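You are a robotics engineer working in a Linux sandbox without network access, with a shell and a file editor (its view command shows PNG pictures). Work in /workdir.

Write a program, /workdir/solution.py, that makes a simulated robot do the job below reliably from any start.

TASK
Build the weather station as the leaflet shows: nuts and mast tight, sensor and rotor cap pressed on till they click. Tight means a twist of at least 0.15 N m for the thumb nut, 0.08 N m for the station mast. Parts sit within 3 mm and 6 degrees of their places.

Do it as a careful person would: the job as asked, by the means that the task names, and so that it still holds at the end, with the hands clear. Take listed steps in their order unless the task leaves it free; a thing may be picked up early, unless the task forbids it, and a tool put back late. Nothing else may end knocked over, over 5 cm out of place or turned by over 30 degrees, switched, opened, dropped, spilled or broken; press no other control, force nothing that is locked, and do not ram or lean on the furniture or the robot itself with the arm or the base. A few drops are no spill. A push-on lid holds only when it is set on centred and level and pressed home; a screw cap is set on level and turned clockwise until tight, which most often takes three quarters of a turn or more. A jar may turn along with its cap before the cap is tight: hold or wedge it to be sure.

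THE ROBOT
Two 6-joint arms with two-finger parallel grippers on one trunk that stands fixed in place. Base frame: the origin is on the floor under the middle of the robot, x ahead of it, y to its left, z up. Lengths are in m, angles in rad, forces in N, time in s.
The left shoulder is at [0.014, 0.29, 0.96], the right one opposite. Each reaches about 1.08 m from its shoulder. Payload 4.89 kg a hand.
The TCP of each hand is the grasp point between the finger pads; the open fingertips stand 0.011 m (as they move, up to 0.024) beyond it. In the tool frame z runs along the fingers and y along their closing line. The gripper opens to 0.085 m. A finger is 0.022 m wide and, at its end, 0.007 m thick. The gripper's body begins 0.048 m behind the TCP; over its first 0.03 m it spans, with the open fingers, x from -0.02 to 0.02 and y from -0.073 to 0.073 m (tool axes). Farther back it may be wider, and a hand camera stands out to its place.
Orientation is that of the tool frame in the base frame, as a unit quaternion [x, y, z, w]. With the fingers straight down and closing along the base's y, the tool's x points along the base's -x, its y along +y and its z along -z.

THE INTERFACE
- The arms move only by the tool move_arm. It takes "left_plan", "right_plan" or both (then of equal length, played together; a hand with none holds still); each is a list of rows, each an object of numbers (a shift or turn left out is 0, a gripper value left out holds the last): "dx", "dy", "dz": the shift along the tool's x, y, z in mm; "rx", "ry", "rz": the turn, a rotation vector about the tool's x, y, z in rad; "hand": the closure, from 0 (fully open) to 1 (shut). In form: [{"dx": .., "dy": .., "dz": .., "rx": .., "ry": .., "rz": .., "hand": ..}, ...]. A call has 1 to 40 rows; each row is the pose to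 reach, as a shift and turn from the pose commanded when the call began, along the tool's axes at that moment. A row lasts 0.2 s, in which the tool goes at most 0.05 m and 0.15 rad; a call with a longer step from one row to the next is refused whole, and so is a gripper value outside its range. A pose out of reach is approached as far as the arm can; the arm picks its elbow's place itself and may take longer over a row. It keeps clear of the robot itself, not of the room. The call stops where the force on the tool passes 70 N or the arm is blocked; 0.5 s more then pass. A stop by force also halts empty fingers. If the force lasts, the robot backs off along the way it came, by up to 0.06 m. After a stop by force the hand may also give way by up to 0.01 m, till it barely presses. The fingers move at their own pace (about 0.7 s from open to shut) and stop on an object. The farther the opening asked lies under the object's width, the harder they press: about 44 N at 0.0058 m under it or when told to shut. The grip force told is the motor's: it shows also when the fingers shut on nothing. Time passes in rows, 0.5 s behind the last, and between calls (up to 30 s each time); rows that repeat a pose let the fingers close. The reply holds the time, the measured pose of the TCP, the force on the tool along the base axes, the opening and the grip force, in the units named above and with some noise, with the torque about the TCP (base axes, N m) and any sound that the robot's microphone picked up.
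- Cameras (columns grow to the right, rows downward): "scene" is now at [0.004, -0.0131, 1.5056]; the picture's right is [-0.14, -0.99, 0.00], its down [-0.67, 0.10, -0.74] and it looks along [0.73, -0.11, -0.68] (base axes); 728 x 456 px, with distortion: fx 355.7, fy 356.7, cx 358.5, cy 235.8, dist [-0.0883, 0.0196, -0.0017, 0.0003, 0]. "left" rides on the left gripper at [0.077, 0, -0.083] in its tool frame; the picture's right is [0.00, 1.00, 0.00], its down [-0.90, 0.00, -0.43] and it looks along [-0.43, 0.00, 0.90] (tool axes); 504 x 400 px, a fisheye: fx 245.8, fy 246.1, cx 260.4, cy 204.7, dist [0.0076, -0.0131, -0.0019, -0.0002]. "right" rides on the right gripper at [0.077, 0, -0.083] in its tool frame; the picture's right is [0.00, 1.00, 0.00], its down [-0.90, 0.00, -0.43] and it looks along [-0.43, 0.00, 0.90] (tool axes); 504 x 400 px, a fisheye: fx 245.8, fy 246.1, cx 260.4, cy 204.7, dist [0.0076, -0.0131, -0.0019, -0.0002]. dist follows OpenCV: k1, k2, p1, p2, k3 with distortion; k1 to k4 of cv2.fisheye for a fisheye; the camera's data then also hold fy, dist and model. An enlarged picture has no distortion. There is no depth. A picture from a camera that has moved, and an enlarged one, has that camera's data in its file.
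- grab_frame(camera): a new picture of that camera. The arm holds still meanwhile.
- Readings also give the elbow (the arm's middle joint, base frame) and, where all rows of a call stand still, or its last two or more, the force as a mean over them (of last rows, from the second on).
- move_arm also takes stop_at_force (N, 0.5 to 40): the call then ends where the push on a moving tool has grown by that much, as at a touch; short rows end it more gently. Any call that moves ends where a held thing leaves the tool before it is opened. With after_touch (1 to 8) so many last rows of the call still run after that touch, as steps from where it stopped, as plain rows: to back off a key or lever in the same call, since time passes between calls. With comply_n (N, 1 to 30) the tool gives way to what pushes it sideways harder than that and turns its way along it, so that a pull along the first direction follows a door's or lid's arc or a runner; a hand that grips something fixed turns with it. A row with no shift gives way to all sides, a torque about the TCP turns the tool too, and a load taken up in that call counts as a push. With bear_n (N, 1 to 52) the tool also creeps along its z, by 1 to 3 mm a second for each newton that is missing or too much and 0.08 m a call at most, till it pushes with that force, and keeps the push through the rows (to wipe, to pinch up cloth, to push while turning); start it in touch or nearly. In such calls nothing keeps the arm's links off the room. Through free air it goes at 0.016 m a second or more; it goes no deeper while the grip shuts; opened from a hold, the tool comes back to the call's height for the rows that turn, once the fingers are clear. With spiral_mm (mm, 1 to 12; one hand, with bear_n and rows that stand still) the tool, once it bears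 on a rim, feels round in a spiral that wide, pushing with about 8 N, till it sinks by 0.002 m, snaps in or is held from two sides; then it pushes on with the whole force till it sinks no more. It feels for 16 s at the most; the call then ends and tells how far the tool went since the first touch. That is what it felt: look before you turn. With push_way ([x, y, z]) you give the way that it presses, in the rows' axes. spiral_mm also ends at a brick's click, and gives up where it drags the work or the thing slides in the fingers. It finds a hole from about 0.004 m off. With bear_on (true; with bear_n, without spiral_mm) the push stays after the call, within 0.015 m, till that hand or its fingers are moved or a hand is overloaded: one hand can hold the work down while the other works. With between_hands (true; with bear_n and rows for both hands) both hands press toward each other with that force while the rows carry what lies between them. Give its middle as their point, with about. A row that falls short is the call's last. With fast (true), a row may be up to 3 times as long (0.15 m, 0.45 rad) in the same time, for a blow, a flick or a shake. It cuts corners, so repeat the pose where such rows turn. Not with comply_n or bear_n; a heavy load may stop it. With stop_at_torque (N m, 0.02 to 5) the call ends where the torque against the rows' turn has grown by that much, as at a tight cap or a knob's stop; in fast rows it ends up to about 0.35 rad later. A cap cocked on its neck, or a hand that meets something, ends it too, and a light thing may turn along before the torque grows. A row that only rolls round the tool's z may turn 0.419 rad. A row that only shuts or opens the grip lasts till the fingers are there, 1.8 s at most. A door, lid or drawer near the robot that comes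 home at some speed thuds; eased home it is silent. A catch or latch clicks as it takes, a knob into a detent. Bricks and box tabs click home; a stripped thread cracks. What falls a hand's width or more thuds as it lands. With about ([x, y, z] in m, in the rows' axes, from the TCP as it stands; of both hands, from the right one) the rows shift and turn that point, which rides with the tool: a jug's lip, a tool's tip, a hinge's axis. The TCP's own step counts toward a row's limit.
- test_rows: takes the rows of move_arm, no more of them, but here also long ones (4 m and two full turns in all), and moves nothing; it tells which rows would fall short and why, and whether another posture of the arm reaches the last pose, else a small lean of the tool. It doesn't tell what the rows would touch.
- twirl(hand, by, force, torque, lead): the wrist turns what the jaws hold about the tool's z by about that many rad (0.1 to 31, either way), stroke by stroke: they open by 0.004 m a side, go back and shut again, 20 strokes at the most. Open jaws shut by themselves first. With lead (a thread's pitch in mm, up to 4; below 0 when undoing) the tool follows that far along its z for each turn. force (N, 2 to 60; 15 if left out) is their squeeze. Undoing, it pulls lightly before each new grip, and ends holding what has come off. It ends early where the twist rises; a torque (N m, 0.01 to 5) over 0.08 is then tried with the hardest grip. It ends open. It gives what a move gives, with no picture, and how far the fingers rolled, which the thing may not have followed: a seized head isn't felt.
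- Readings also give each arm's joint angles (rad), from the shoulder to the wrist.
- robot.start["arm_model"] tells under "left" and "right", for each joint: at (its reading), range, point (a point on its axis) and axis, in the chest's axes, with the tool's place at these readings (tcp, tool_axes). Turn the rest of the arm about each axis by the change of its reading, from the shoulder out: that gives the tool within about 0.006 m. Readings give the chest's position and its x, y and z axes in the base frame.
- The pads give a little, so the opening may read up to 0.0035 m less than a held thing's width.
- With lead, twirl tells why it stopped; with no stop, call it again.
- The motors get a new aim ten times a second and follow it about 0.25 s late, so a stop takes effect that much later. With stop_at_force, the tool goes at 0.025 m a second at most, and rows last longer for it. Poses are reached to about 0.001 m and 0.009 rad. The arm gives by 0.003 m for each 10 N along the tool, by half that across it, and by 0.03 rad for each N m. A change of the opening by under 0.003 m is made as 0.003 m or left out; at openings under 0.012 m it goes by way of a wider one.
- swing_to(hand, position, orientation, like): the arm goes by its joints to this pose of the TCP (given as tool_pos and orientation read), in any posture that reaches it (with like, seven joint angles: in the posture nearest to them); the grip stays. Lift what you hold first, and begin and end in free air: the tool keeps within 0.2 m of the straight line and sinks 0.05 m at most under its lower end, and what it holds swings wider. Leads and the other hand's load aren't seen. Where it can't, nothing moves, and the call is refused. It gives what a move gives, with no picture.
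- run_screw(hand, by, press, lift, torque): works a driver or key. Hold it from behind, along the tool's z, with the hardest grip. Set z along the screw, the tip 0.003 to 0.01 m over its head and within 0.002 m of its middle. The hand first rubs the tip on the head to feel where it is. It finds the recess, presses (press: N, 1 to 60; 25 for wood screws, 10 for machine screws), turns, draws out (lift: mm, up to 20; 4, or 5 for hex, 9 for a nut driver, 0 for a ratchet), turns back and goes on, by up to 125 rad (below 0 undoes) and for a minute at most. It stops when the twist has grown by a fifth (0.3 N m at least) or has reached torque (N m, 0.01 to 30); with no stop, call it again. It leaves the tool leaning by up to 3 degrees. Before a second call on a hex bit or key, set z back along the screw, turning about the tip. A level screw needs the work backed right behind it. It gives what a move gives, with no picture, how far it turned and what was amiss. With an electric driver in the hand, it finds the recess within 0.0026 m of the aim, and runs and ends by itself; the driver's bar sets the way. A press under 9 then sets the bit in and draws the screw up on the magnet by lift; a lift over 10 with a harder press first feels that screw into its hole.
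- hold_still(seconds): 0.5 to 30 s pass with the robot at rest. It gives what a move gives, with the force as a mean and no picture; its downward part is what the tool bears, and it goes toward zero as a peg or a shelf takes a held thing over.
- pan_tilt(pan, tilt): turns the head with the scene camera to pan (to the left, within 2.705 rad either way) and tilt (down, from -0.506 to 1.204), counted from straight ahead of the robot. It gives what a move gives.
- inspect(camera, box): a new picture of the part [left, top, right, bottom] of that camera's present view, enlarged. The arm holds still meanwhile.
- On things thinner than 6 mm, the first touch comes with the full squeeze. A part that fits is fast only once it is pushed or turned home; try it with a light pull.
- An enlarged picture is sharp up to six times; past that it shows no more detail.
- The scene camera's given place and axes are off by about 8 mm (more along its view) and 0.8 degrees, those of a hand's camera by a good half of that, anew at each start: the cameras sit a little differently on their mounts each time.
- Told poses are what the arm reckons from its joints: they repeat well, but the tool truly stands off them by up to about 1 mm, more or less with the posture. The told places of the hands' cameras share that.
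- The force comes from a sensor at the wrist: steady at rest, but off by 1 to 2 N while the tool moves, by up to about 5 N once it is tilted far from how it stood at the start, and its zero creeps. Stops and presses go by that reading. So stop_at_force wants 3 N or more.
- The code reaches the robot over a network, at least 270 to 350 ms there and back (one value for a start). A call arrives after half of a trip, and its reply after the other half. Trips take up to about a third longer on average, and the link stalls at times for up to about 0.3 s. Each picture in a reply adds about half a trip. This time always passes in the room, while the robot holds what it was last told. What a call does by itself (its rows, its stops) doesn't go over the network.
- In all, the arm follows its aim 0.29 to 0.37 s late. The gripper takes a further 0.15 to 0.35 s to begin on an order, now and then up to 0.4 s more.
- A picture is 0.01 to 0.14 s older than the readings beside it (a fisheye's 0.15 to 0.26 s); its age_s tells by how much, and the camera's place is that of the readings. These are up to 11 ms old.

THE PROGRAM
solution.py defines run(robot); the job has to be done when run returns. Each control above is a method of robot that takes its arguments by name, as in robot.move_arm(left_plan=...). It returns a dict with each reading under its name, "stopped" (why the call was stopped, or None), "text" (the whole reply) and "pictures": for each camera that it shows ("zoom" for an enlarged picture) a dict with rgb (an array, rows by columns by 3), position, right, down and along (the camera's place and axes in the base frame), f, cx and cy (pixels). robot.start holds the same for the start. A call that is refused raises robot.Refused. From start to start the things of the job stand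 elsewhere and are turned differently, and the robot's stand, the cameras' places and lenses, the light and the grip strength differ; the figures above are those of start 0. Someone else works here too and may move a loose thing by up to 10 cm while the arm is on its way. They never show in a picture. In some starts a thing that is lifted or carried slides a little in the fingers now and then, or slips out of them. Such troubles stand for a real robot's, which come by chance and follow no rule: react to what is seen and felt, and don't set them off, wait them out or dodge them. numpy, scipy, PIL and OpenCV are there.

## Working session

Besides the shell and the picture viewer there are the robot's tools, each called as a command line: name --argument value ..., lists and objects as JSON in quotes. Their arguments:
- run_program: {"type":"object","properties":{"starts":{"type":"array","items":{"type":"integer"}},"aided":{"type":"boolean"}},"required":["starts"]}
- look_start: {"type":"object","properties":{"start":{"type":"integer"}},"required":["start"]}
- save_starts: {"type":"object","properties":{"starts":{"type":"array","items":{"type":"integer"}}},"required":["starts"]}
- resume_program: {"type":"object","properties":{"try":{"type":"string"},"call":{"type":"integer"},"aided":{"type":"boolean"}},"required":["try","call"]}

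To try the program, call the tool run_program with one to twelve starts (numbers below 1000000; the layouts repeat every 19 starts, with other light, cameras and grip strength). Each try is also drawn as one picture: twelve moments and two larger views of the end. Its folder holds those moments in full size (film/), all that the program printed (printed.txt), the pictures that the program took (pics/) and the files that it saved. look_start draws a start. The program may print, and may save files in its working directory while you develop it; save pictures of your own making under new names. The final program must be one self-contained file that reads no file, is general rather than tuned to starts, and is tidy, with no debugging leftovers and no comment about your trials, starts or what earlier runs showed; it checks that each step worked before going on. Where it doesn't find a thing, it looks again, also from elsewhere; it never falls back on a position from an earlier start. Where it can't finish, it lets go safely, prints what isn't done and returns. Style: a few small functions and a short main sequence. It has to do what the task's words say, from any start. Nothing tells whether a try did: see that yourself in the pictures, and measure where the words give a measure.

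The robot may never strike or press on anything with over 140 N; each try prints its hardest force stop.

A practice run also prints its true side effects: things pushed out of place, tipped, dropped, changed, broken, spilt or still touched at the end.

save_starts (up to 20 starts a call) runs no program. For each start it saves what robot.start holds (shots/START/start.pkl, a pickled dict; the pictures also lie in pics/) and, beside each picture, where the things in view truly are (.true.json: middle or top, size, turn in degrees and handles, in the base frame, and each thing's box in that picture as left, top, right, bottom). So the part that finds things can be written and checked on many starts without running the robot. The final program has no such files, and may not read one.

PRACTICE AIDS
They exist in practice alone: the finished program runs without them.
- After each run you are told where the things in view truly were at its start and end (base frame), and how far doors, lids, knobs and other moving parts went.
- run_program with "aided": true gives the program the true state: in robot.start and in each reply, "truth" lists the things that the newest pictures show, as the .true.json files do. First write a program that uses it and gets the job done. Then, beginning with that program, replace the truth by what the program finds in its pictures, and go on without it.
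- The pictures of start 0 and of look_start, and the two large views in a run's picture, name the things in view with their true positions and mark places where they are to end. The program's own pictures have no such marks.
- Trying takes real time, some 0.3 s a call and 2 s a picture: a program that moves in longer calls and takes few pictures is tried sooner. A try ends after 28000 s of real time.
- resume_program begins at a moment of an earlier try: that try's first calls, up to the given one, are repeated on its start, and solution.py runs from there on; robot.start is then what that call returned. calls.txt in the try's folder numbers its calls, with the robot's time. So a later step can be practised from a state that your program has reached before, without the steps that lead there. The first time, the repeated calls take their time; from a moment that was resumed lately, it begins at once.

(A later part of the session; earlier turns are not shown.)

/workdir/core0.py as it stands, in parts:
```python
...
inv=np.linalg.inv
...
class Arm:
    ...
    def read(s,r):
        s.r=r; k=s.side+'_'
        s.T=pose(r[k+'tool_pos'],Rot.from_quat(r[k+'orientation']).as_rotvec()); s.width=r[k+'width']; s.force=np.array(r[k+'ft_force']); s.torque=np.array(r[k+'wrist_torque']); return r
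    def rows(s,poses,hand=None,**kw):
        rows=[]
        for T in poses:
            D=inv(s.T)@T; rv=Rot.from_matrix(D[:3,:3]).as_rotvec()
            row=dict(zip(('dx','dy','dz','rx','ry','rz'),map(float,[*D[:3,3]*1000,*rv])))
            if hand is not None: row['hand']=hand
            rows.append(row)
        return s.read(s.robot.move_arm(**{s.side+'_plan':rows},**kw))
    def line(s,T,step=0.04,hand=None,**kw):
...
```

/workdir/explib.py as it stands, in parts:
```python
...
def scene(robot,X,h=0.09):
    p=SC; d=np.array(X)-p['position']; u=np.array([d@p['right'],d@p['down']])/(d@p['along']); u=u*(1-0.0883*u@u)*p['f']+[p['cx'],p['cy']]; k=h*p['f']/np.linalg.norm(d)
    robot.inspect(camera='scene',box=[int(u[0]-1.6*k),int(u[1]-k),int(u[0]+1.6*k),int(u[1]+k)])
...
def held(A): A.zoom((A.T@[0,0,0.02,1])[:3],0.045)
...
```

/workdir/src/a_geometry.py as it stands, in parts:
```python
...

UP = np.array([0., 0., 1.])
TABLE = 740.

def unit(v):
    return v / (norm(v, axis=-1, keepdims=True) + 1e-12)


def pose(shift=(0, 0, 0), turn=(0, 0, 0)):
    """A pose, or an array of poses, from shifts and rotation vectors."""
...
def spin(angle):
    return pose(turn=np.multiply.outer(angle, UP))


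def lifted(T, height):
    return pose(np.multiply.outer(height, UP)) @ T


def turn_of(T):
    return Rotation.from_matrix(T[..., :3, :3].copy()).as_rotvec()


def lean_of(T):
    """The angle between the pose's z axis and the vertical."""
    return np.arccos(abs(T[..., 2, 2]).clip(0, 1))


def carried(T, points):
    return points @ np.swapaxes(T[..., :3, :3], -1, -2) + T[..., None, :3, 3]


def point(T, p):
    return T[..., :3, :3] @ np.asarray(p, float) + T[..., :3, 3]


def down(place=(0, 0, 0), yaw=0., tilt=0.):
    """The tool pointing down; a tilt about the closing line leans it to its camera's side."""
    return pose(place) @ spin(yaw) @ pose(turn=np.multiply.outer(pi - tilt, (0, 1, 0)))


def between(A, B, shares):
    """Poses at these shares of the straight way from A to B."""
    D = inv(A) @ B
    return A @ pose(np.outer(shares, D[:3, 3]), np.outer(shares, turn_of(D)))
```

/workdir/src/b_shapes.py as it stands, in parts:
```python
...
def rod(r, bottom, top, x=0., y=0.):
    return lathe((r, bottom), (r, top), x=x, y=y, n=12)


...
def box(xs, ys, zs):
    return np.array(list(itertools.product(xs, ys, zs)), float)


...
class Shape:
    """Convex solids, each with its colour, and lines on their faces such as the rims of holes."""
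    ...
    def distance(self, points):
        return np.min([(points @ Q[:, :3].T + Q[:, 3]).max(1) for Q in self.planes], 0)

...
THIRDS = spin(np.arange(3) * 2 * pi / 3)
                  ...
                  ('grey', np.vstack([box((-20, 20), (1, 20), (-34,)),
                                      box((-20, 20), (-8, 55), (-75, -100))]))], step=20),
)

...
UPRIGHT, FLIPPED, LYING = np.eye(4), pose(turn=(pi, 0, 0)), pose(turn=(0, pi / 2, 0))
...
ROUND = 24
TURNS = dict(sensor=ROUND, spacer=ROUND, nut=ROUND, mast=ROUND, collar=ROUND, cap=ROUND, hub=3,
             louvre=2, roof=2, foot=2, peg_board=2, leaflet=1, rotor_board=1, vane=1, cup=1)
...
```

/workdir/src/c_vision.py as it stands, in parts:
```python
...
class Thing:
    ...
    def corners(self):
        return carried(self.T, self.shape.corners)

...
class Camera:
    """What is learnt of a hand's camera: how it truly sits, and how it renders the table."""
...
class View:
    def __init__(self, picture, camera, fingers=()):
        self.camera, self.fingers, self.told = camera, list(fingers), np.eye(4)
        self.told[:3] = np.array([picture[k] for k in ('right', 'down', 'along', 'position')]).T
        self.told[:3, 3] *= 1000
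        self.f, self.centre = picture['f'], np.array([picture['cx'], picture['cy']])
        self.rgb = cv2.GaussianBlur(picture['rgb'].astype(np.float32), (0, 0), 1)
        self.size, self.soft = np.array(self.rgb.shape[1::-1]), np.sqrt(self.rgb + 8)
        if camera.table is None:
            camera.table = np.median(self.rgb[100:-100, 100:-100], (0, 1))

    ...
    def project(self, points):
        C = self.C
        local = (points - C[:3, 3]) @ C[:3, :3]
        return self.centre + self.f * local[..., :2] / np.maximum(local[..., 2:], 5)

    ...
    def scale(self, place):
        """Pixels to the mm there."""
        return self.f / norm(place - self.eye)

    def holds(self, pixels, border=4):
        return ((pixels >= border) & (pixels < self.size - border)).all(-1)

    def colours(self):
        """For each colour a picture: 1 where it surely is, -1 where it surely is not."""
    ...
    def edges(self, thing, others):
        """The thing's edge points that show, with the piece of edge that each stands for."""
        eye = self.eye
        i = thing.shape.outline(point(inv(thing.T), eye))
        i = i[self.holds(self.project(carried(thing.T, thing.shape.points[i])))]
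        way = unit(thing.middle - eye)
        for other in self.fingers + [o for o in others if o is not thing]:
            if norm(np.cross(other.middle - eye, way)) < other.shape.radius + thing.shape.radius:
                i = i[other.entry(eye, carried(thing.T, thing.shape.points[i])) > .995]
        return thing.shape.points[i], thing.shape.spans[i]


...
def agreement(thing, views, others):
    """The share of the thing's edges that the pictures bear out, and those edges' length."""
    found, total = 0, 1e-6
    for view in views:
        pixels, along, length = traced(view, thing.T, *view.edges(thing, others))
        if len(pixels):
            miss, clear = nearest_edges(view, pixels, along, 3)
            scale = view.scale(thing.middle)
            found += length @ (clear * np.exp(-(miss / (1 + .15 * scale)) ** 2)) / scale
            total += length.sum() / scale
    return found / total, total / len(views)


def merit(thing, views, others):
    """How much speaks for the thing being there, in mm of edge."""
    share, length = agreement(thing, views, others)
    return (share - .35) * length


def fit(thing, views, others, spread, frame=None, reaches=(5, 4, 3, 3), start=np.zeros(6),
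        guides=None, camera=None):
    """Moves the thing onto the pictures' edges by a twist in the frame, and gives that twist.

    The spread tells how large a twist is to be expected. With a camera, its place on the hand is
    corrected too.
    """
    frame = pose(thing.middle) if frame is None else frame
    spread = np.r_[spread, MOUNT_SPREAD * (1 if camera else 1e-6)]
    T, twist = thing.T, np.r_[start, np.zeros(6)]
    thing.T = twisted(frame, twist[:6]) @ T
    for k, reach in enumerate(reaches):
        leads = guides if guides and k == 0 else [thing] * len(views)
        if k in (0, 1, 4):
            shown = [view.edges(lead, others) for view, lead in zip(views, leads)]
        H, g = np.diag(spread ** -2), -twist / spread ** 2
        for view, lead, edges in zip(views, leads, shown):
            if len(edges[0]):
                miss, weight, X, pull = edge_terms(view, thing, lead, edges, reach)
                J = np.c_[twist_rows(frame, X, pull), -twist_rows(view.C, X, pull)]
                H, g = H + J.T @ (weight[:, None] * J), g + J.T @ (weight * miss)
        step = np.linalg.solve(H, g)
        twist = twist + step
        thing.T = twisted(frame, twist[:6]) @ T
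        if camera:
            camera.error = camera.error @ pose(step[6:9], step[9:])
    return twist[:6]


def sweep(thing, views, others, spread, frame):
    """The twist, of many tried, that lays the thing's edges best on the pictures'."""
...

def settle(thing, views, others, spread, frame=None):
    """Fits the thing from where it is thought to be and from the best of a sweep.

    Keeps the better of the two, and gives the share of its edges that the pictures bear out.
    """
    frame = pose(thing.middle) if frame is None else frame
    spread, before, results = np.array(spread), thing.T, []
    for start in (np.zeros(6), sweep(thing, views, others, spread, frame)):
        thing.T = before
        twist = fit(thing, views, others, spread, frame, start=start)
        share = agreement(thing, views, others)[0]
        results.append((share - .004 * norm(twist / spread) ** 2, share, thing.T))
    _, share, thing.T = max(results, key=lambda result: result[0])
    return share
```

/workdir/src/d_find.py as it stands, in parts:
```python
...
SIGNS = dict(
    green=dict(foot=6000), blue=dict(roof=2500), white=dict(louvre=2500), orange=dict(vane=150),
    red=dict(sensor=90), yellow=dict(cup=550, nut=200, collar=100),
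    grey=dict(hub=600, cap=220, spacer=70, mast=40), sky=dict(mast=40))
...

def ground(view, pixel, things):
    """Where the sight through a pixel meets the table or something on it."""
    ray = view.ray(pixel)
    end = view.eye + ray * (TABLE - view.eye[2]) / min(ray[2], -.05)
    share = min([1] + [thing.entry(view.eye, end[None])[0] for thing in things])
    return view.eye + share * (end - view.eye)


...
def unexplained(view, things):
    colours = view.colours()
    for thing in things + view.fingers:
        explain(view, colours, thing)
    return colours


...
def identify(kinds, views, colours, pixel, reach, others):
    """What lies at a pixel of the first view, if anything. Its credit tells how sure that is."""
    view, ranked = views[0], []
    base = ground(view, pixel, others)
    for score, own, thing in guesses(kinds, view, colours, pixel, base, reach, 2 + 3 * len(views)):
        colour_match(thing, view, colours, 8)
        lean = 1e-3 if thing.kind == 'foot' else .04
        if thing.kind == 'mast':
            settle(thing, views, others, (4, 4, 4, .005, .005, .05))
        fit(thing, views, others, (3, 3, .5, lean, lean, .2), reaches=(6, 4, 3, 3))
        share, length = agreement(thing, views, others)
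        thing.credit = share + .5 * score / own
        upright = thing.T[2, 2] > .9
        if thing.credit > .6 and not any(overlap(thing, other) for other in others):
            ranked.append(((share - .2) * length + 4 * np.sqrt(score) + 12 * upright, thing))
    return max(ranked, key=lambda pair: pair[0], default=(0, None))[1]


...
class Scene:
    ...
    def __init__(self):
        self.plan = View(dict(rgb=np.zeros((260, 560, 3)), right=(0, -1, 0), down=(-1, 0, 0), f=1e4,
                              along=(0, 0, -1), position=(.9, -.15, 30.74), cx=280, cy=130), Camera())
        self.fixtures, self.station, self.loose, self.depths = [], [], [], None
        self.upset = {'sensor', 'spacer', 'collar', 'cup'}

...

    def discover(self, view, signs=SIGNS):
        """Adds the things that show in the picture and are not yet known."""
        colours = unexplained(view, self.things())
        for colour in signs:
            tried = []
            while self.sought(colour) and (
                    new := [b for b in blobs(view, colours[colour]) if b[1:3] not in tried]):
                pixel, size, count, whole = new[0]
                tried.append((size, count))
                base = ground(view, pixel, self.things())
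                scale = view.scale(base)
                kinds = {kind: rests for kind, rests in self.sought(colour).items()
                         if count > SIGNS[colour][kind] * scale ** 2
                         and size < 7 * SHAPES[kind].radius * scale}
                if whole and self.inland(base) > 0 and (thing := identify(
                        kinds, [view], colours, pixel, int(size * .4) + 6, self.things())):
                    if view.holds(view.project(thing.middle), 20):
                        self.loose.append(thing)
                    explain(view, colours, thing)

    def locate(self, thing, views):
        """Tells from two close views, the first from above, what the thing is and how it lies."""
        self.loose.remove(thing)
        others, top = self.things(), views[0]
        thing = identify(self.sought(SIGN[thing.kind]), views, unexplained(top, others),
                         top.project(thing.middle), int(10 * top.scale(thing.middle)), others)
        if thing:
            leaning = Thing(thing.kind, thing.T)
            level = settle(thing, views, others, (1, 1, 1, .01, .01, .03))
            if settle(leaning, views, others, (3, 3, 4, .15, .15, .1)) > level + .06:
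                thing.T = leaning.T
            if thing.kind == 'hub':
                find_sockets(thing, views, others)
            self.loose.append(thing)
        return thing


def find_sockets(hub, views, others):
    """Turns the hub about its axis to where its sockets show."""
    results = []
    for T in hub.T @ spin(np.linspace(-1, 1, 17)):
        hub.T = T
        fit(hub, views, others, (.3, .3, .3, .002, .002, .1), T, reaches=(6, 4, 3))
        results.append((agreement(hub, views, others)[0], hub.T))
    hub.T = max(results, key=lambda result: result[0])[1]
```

```bash
cd /workdir && python3 - <<'E'
def sub(f,a,b):
    s=open(f).read(); assert a in s,(f,a); open(f,'w').write(s.replace(a,b))
f='src/a_geometry.py'
sub(f,'''UP = np.array([0., 0., 1.])
''','''AHEAD, LEFT, UP = np.eye(3)
''')
sub(f,"np.multiply.outer(pi - tilt, (0, 1, 0))","np.multiply.outer(pi - tilt, LEFT)")
sub(f,'''    """The angle between the pose's z axis and the vertical."""
    return np.arccos(abs(T[..., 2, 2]).clip(0, 1))''','''    """How far a tool is from pointing straight down."""
    return np.arccos(-T[..., 2, 2].clip(-1, 1))''')
f='src/b_shapes.py'
sub(f,"""                                      box((-20, 20), (-8, 55), (-75, -100))]))], step=20),
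""","""                                      box((-20, 20), (-4, 45), (-65, -100))]))], step=20),
    palm=Shape([('grey', box((-20, 20), (-45, 45), (-48, -100))), ('grey', rod(39, -200, -85)),
                ('grey', box((-58, 105), (-22, 22), (-80, -120))), ('grey', rod(60, -300, -195))],
               step=50),
""")
f='src/c_vision.py'
sub(f,'''    def __init__(self, picture, camera, fingers=()):
        self.camera, self.fingers, self.told = camera, list(fingers), np.eye(4)''','''    """A picture. Near things are those that the hands had before the camera when it was taken."""

    def __init__(self, picture, camera, near=()):
        self.camera, self.near, self.told = camera, list(near), np.eye(4)''')
sub(f,"for other in self.fingers + [o for o in others if o is not thing]:","for other in [o for o in self.near + others if o is not thing]:")
s=open(f).read()
s=s[:s.index('def merit')]+s[s.index('def fit('):s.index('def settle')]+'''def settle(thing, views, others, *spreads, frame=None):
    """Fits the thing from where it is thought to be and from the best of a sweep.

    A later, wider spread wins only where it fits clearly better. Gives the share of the thing's
    edges that the pictures bear out.
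    """
    frame = pose(thing.middle) if frame is None else frame
    before, results = thing.T, []
    for rank, spread in enumerate(map(np.array, spreads)):
        thing.T = before
        for start in (np.zeros(6), sweep(thing, views, others, spread, frame)):
            thing.T = before
            twist = fit(thing, views, others, spread, frame, start=start)
            share = agreement(thing, views, others)[0]
            results.append((share - .06 * rank - .003 * norm(twist / spread) ** 2, share, thing.T))
    _, share, thing.T = max(results, key=lambda result: result[0])
    return share
'''
open(f,'w').write(s)
f='src/d_find.py'
sub(f,"things + view.fingers","things + view.near")
sub(f,'''        lean = 1e-3 if thing.kind == 'foot' else .04
''','''        lean = wobble(thing.kind)
''')
sub(f,'''def ground(''','''def wobble(kind):
    """How much the lean of a thing on a flat top may differ from that of its model."""
    return .04 if kind in ('cup', 'vane') else .001


def ground(''')
sub(f,'''            leaning = Thing(thing.kind, thing.T)
            level = settle(thing, views, others, (1, 1, 1, .01, .01, .03))
            if settle(leaning, views, others, (3, 3, 4, .15, .15, .1)) > level + .06:
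                thing.T = leaning.T
            if thing.kind == 'hub':
                find_sockets(thing, views, others)
            self.loose.append(thing)
        return thing
''','''            lean = wobble(thing.kind)
            thing.credit = .5 + settle(thing, views, others, (2, 2, 3, lean, lean, .03),
                                       (3, 3, 4, .12, .12, .08))
            if thing.kind == 'hub':
                find_sockets(thing, views, others)
            if TURNS[thing.kind] == ROUND:
                thing.T = thing.T @ spin(np.arctan2(thing.T[2, 1], thing.T[2, 0]))
            self.loose.append(thing)
        return thing

    def move_station(self, host, before):
        """What was put on after the host goes along with it."""
        for rider in self.station[self.station.index(host) + 1:]:
            rider.T = host.T @ inv(before) @ rider.T

    def sight(self, host, views):
        """Finds anew where a part of the station is. Gives how well the pictures bear that out."""
        before, cups = host.T, [thing for thing in self.station if thing.kind == 'cup']
        if host.kind == 'hub':
            find_sockets(host, views, [thing for thing in self.station if thing not in cups])
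            places = [inv(before) @ cup.T for cup in cups]
            host.T = max(host.T @ THIRDS, key=lambda T: sum(
                agreement(Thing('cup', T @ place), views, [])[0] for place in places))
            self.move_station(host, before)
            before = host.T
        share = settle(host, views, self.station, (1.5, 1.5, 1, .001, .001, .01))
        self.move_station(host, before)
        return share

    def refind_station(self, view):
        """Follows the station if it has been shifted."""
        foot = self.station[0]
        if agreement(foot, [view], self.station)[0] < .35:
            before, reach = foot.T, int(110 * view.scale(foot.middle))
            if found := identify({'foot': [UPRIGHT]}, [view], view.colours(),
                                 view.project(foot.middle), reach, self.fixtures):
                foot.T = max(alike('foot', found.T), key=lambda T: T[:3, 0] @ before[:3, 0])
                self.move_station(foot, before)
''')
sub(f,'''    def discover(self, view, signs=SIGNS):
        """Adds the things that show in the picture and are not yet known."""
''','''    def discover(self, view, signs=SIGNS):
        """Adds the things that show in the picture and are not yet known."""
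''')
sub(f,'''def wobble(''','''def alike(kind, T):
    """The poses that cannot be told from this one."""
    return T @ spin(np.arange(TURNS[kind]) * 2 * pi / TURNS[kind])


def wobble(''')
sub(f,"self.fixtures, self.station, self.loose, self.depths = [], [], [], None","self.fixtures, self.station, self.loose = [], [], []\n        self.depths = self.site = None")
sub(f,"""        fit(hub, views, others, (.3, .3, .3, .002, .002, .1), T, reaches=(6, 4, 3))""","""        fit(hub, views, others, (.5, .5, .3, .001, .001, .1), T, reaches=(6, 4, 3))""")
E
cat > src/e_arm.py <<'E'


# ---------------------------------------------------------------- the arms

UPPER, FORE, OFFSET, WRIST, HAND = 425., 392., 134., 100., 242.
MOUNT = pose((77, 0, -83), (0, -.4435, 0)) @ spin(pi / 2)
WIDEST, FAR = 85., 15.


class Mishap(Exception):
    """A step went wrong, and may be tried again."""


class Unfinished(Exception):
    """The job cannot be finished."""


def fingertip(opening):
    """How far the fingertips stand beyond the TCP."""
    return np.interp(opening, (12, 25, 40, 60, 85), (24.4, 24, 22.7, 19.1, 11))


def balls(r, xs, ys, zs):
    return np.pad(box(xs, ys, zs), ((0, 0), (0, 1)), constant_values=r)


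def hand_spheres(width, play=0.):
    """Rows of x, y, z and radius that fill a hand which stands open by that play over a width."""
    y, tip = (width + play) / 2, fingertip(width)
    finger = np.vstack([
        balls(0, (-11, 11), (y, y + 7), [tip]),
        balls(3.5, (-7.5, 0, 7.5), [y + 3.5], (tip - 3.5, tip - 9)),
        balls(6.5, (-4.5, 4.5), [y + 6.5], (tip - 17, tip - 29)),
        balls(12, (-7, 7), [y + 12], [tip - 48]), balls(12, (-7, 7), [y + 23], [tip - 58]),
        balls(19, [0], [30 + .7 * y], [-58]), balls(19, [0], [46 + .3 * y], [-80])])
    return np.vstack([
        finger, finger * (1, -1, 1, 1), balls(10, (-9.5, 0, 9.5), (-12, 0, 12), [-57]),
        balls(20, [0], [0], [-75]), balls(38, [0], [0], (-116, -150, -185)),
        balls(24, (-42, 55, 87), (-8, 8), [-102])])


def hand_things(T, opening):
    fingers = T @ spin(np.array([0, pi])) @ pose((0, opening / 2, fingertip(opening)))
    return [Thing('finger', fingers[0]), Thing('finger', fingers[1]), Thing('palm', T)]


def clearance(points, radii, things, floor=TABLE):
    """For each row of spheres: how far it stays from the things and the floor, up to FAR."""
    P, r = points.reshape(-1, 3), np.broadcast_to(radii, points.shape[:-1]).ravel()
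    gap, low = P[:, 2] - r - floor, np.arange(len(P))
    for top, thing in sorted([(t.corners[:, 2].max(), t) for t in things], key=lambda e: -e[0]):
        low = low[P[low, 2] - r[low] < top + FAR]
        near = low[norm(P[low] - thing.middle, axis=1) - r[low] < thing.shape.radius + FAR]
        if len(near):
            gap[near] = np.minimum(gap[near], thing.distance(P[near]) - r[near])
    return gap.reshape(points.shape[:-1]).min(-1, initial=FAR)


class Arm:
    """One arm. Its grasp is the tool's pose in the frame of the thing that it holds."""

    def __init__(self, robot, name, scene):
        self.robot, self.name, self.scene, self.other = robot, name, scene, None
        self.side = 1 if name == 'left' else -1
        self.base = np.array([60., 420 * self.side, 960])
        self.home = down((450, 560 * self.side, 1100), .3 * self.side)
        self.camera, self.lens = Camera(), robot.start['pictures'][name]
        self.held, self.grasp, self.hold, self.heard = None, None, 0., ''
        self.note(robot.start)

    def joints(self, T):
        """Base, shoulder, elbow, pitch, swing and roll; the elbow never quite straightens."""
        z = T[..., :3, 2]
        W = T[..., :3, 3] - HAND * z - self.base
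        out = norm(W[..., :2], axis=-1).clip(OFFSET)
        base = np.arctan2(W[..., 1], W[..., 0]) + self.side * np.arcsin(OFFSET / out)
        radial = np.stack([np.cos(base), np.sin(base), 0 * base], -1)
        across = np.cross(UP, radial)
        link = unit(np.cross(z, across))
        a, h = ((W - WRIST * link) * radial).sum(-1), (W - WRIST * link)[..., 2]
        elbow = np.arccos(((a * a + h * h - UPPER ** 2 - FORE ** 2) / 2 / UPPER / FORE).clip(-1, .976))
        shoulder = np.arctan2(h, a) + np.arctan2(FORE * np.sin(elbow), UPPER + FORE * np.cos(elbow))
        pitch = np.arctan2(link[..., 2], (link * radial).sum(-1))
        roll = np.arctan2(-(link * T[..., :3, 1]).sum(-1), -(link * T[..., :3, 0]).sum(-1))
        return np.stack([base, shoulder, elbow, pitch, np.arcsin((z * across).sum(-1)), roll], -1)

    def links(self, Q):
        """For rows of joint angles: the tool's poses, and points along the wrist and forearm."""
        base, shoulder, elbow, pitch, swing, roll = Q.T
        plane = pose(self.base) @ spin(base)
        upper, fore = (length * np.c_[np.cos(a), 0 * a, np.sin(a)]
                       for length, a in ((UPPER, shoulder), (FORE, shoulder - elbow)))
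        inner = plane @ pose(upper + fore - OFFSET * self.side * LEFT, np.outer(-pitch, LEFT))
        outer = inner @ pose(WRIST * AHEAD, np.outer(swing, AHEAD)) @ pose(turn=pi * LEFT)
        forearm = carried(plane, np.stack([upper + fore, upper + .7 * fore], 1))
        points = np.concatenate([forearm, inner[:, None, :3, 3], outer[:, None, :3, 3]], 1)
        return outer @ pose(HAND * UP, np.outer(-roll, UP)), points

    def reaches(self, T):
        elbow, pitch, swing, roll = np.moveaxis(self.joints(T)[..., 2:], -1, 0)
        return ((.26 < elbow) & (elbow < 2.5) & (-1 < pitch) & (pitch < 1.5) & (abs(swing) < 1.1)
                & (abs(roll) < 2.8))

    def gaps(self, T, spheres, things, floor=TABLE):
        """For each pose, how far the arm and the spheres on its tool stay from the things."""
        points = np.concatenate([carried(T, spheres[:, :3]), self.links(self.joints(T))[1]], 1)
        return clearance(points, np.r_[spheres[:, 3], 58, 50, 58, 58], things, floor)

    def spheres(self, opening=None):
        """The hand, and what it holds."""
        if not self.held:
            return hand_spheres(self.width, max((opening or 0) - self.width, 0))
        points = self.held.shape.points
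        points = carried(inv(self.grasp), points[::len(points) // 150 + 1])
        return np.vstack([hand_spheres(self.width), np.c_[points, np.ones(len(points))]])

    def obstacles(self):
        other = self.other
        return self.scene.things() + hand_things(other.T, other.width) + [other.held] * bool(other.held)

    def way(self, knots):
        """Poses through the knots by the joints, three to a row of a move."""
        Q = self.joints(knots)

        def at(shares):
            return self.links(np.stack([np.interp(shares, range(len(Q)), q) for q in Q.T], 1))[0]
        shares = np.linspace(0, len(Q) - 1, 40)
        T = at(shares)
        D = inv(T[:-1]) @ T[1:]
        rows = np.r_[0, np.cumsum(np.maximum(norm(D[:, :3, 3], axis=1) / 40,
                                             norm(turn_of(D), axis=1) / .125))]
        return at(np.interp(np.linspace(0, rows[-1], 3 * int(rows[-1] + .99) + 1), rows, shares))

    def route(self, goal, spheres):
        """Up, across at the least height that is free, and down."""
        things, ends = self.obstacles(), np.array([self.T, goal])
        least = np.minimum(self.gaps(ends, spheres, things), 10) - 4
        for height in np.arange(ends[:, 2, 3].min(), 1350, 25):
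            up, over = (lifted(T, np.linspace(0, max(height - T[2, 3], 0), 8)) for T in ends)
            across = self.way(np.array([up[-1], over[-1]]))
            if self.gaps(across, spheres, things, TABLE + 30).min() > 12:
                legs = self.way(up), self.way(over[::-1])
                if all(self.gaps(leg, spheres, things).min() > gap for leg, gap in zip(legs, least)):
                    return np.concatenate([legs[0][3::3], across[3::3], legs[1][3::3], [goal] * 2])
        raise Mishap('no free way')

    def note(self, reply):
        turn = Rotation.from_quat(reply[self.name + '_orientation']).as_rotvec()
        self.T = pose(1000 * np.array(reply[self.name + '_tool_pos']), turn)
        self.width = 1000 * reply[self.name + '_width']
        self.heard += str(reply.get('heard') or '')
        if self.held:
            self.held.T = self.T @ inv(self.grasp)
            if self.width < self.hold - max(2.5, .2 * self.hold) or 'left the' in str(reply['stopped']):
                lost, self.held = self.held, None
                self.scene.upset.add(lost.kind)
                self.scene.last_seen[lost.kind] = lost.middle
                raise Mishap(f'the {lost.kind} slipped out')

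    def call(self, control, **arguments):
        try:
            reply = getattr(self.robot, control)(**arguments)
        except self.robot.Refused as refusal:
            raise Mishap(str(refusal))
        self.note(reply)
        return reply

    def move(self, poses, opening=None, **options):
        """Plays the poses. Gives why the arm stopped short, if it did."""
        size = 40 if options else 24
        for start in range(0, len(poses), size):
            D = inv(self.T) @ np.array(poses[start:start + size])
            rows = [dict(zip(('dx', 'dy', 'dz', 'rx', 'ry', 'rz'), row))
                    for row in np.c_[D[:, :3, 3], turn_of(D)].tolist()]
            if opening is not None:
                rows[0]['hand'] = float(np.clip(1 - opening / WIDEST, 0, 1))
            if why := self.call('move_arm', **{self.name + '_plan': rows}, **options)['stopped']:
                return why

    def go(self, goal, opening=None):
        """Moves round what is in the way. The other arm makes room, unless it offers something."""
        other = self.other
        if goal is not self.home and not other.held and norm(other.T - other.home) > 20:
            other.go(other.home)
        if why := self.move(self.route(goal, self.spheres(opening)), opening):
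            raise Mishap(why)

    def line(self, goal, step=15.):
        D = inv(self.T) @ goal
        count = int(max(norm(D[:3, 3]) / step, norm(turn_of(D)) / .08)) + 1
        if why := self.move(between(self.T, goal, (np.arange(1, count + 3) / count).clip(0, 1))):
            raise Mishap(why)

    def touch(self, goal, slow=(0,), force=5.):
        """Goes straight to the goal or till it touches, creeping near these distances from it.

        Gives how far it stayed short.
        """
        whole = norm(goal[:3, 3] - self.T[:3, 3]) + 1e-6
        left = [whole]
        while left[-1] > 0:
            left.append(max(left[-1] - np.clip(abs(np.subtract(slow, left[-1])).min() - 3, 1, 5), 0))
        self.move(between(self.T, goal, 1 - np.array(left[1:]) / whole), stop_at_force=force)
        return norm(goal[:3, 3] - self.T[:3, 3])

    def open(self, opening):
        self.held = None
        self.move([self.T], opening)

    def grip(self, thing, width):
        self.move([self.T], 0)
        if not -4 < self.width - width < 3:
            self.open(width + 10)
            raise Mishap(f'the {thing.kind} was not between the fingers')
        self.held, self.grasp, self.hold = thing, inv(thing.T) @ self.T, self.width

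    def look(self, place, half):
        """An enlarged picture of what lies within that distance of a place."""
        centre = point(inv(self.T @ MOUNT), place)
        right = unit(np.cross(LEFT, centre))
        P = centre + half * box((-1, 0, 1), (-1, 0, 1), [0]) @ [right, np.cross(unit(centre), right), UP]
        angles = np.arctan2(norm(P[:, :2], axis=1, keepdims=True), P[:, 2:]) * unit(P[:, :2])
        pixels = self.lens['f'] * angles + (self.lens['cx'], self.lens['cy'])
        pixels = pixels.clip(0, self.lens['rgb'].shape[1::-1]).round().astype(int)
        reply = self.call('inspect', camera=self.name, box=np.r_[pixels.min(0), pixels.max(0)].tolist())
        near = hand_things(self.T, self.width)[:2]
        if self.other.held:
            near += hand_things(self.other.T, self.other.width)
        if self.held:
            near.append(Thing(self.held.kind, self.held.T))
        return View(reply['pictures']['zoom'], self.camera, near)

    def view(self, place, distance, half, slant=0., like=None):
        """Goes where the camera sees the place from that distance, at about that slant, and looks.

        The hand is turned about as it is in the pose like, if one is given.
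        """
        spheres = self.spheres()
        x, z = (spheres[spheres[:, 2] > -20] - np.r_[MOUNT[:3, 3], 0]).T[[0, 2]]
        aside = min(.2, np.arctan2(-x, z).min() - half / distance + .1 * (not self.held))
        turns, slants = box(np.arange(-pi, pi, pi / 12), np.arange(-.3, 1.1, .1), [0]).T[:2]
        T = down(yaw=turns, tilt=slants - aside)
        eye = MOUNT[:3, 3] + distance * np.array([-np.sin(aside), 0, np.cos(aside)])
        T[:, :3, 3] = place - T[:, :3, :3] @ eye
        cost = 4 * abs(slants - slant) + .15 * abs(self.joints(T) - self.joints(self.T))[:, 5]
        if like is not None:
            cost += norm(T[:, :3, 1] - like[:3, 1], axis=1)
        fine = np.flatnonzero(self.reaches(T))
        fine = fine[self.gaps(T[fine], spheres, self.scene.things(), TABLE + 30) > 13]
        if not len(fine):
            raise Mishap('no view of that place')
        self.go(T[fine[cost[fine].argmin()]])
        return self.look(place, half)
E
sed -i 's/        self.depths = self.site = None/        self.depths, self.site, self.last_seen = None, None, {}/' src/d_find.py
```

```text
(no output)
```

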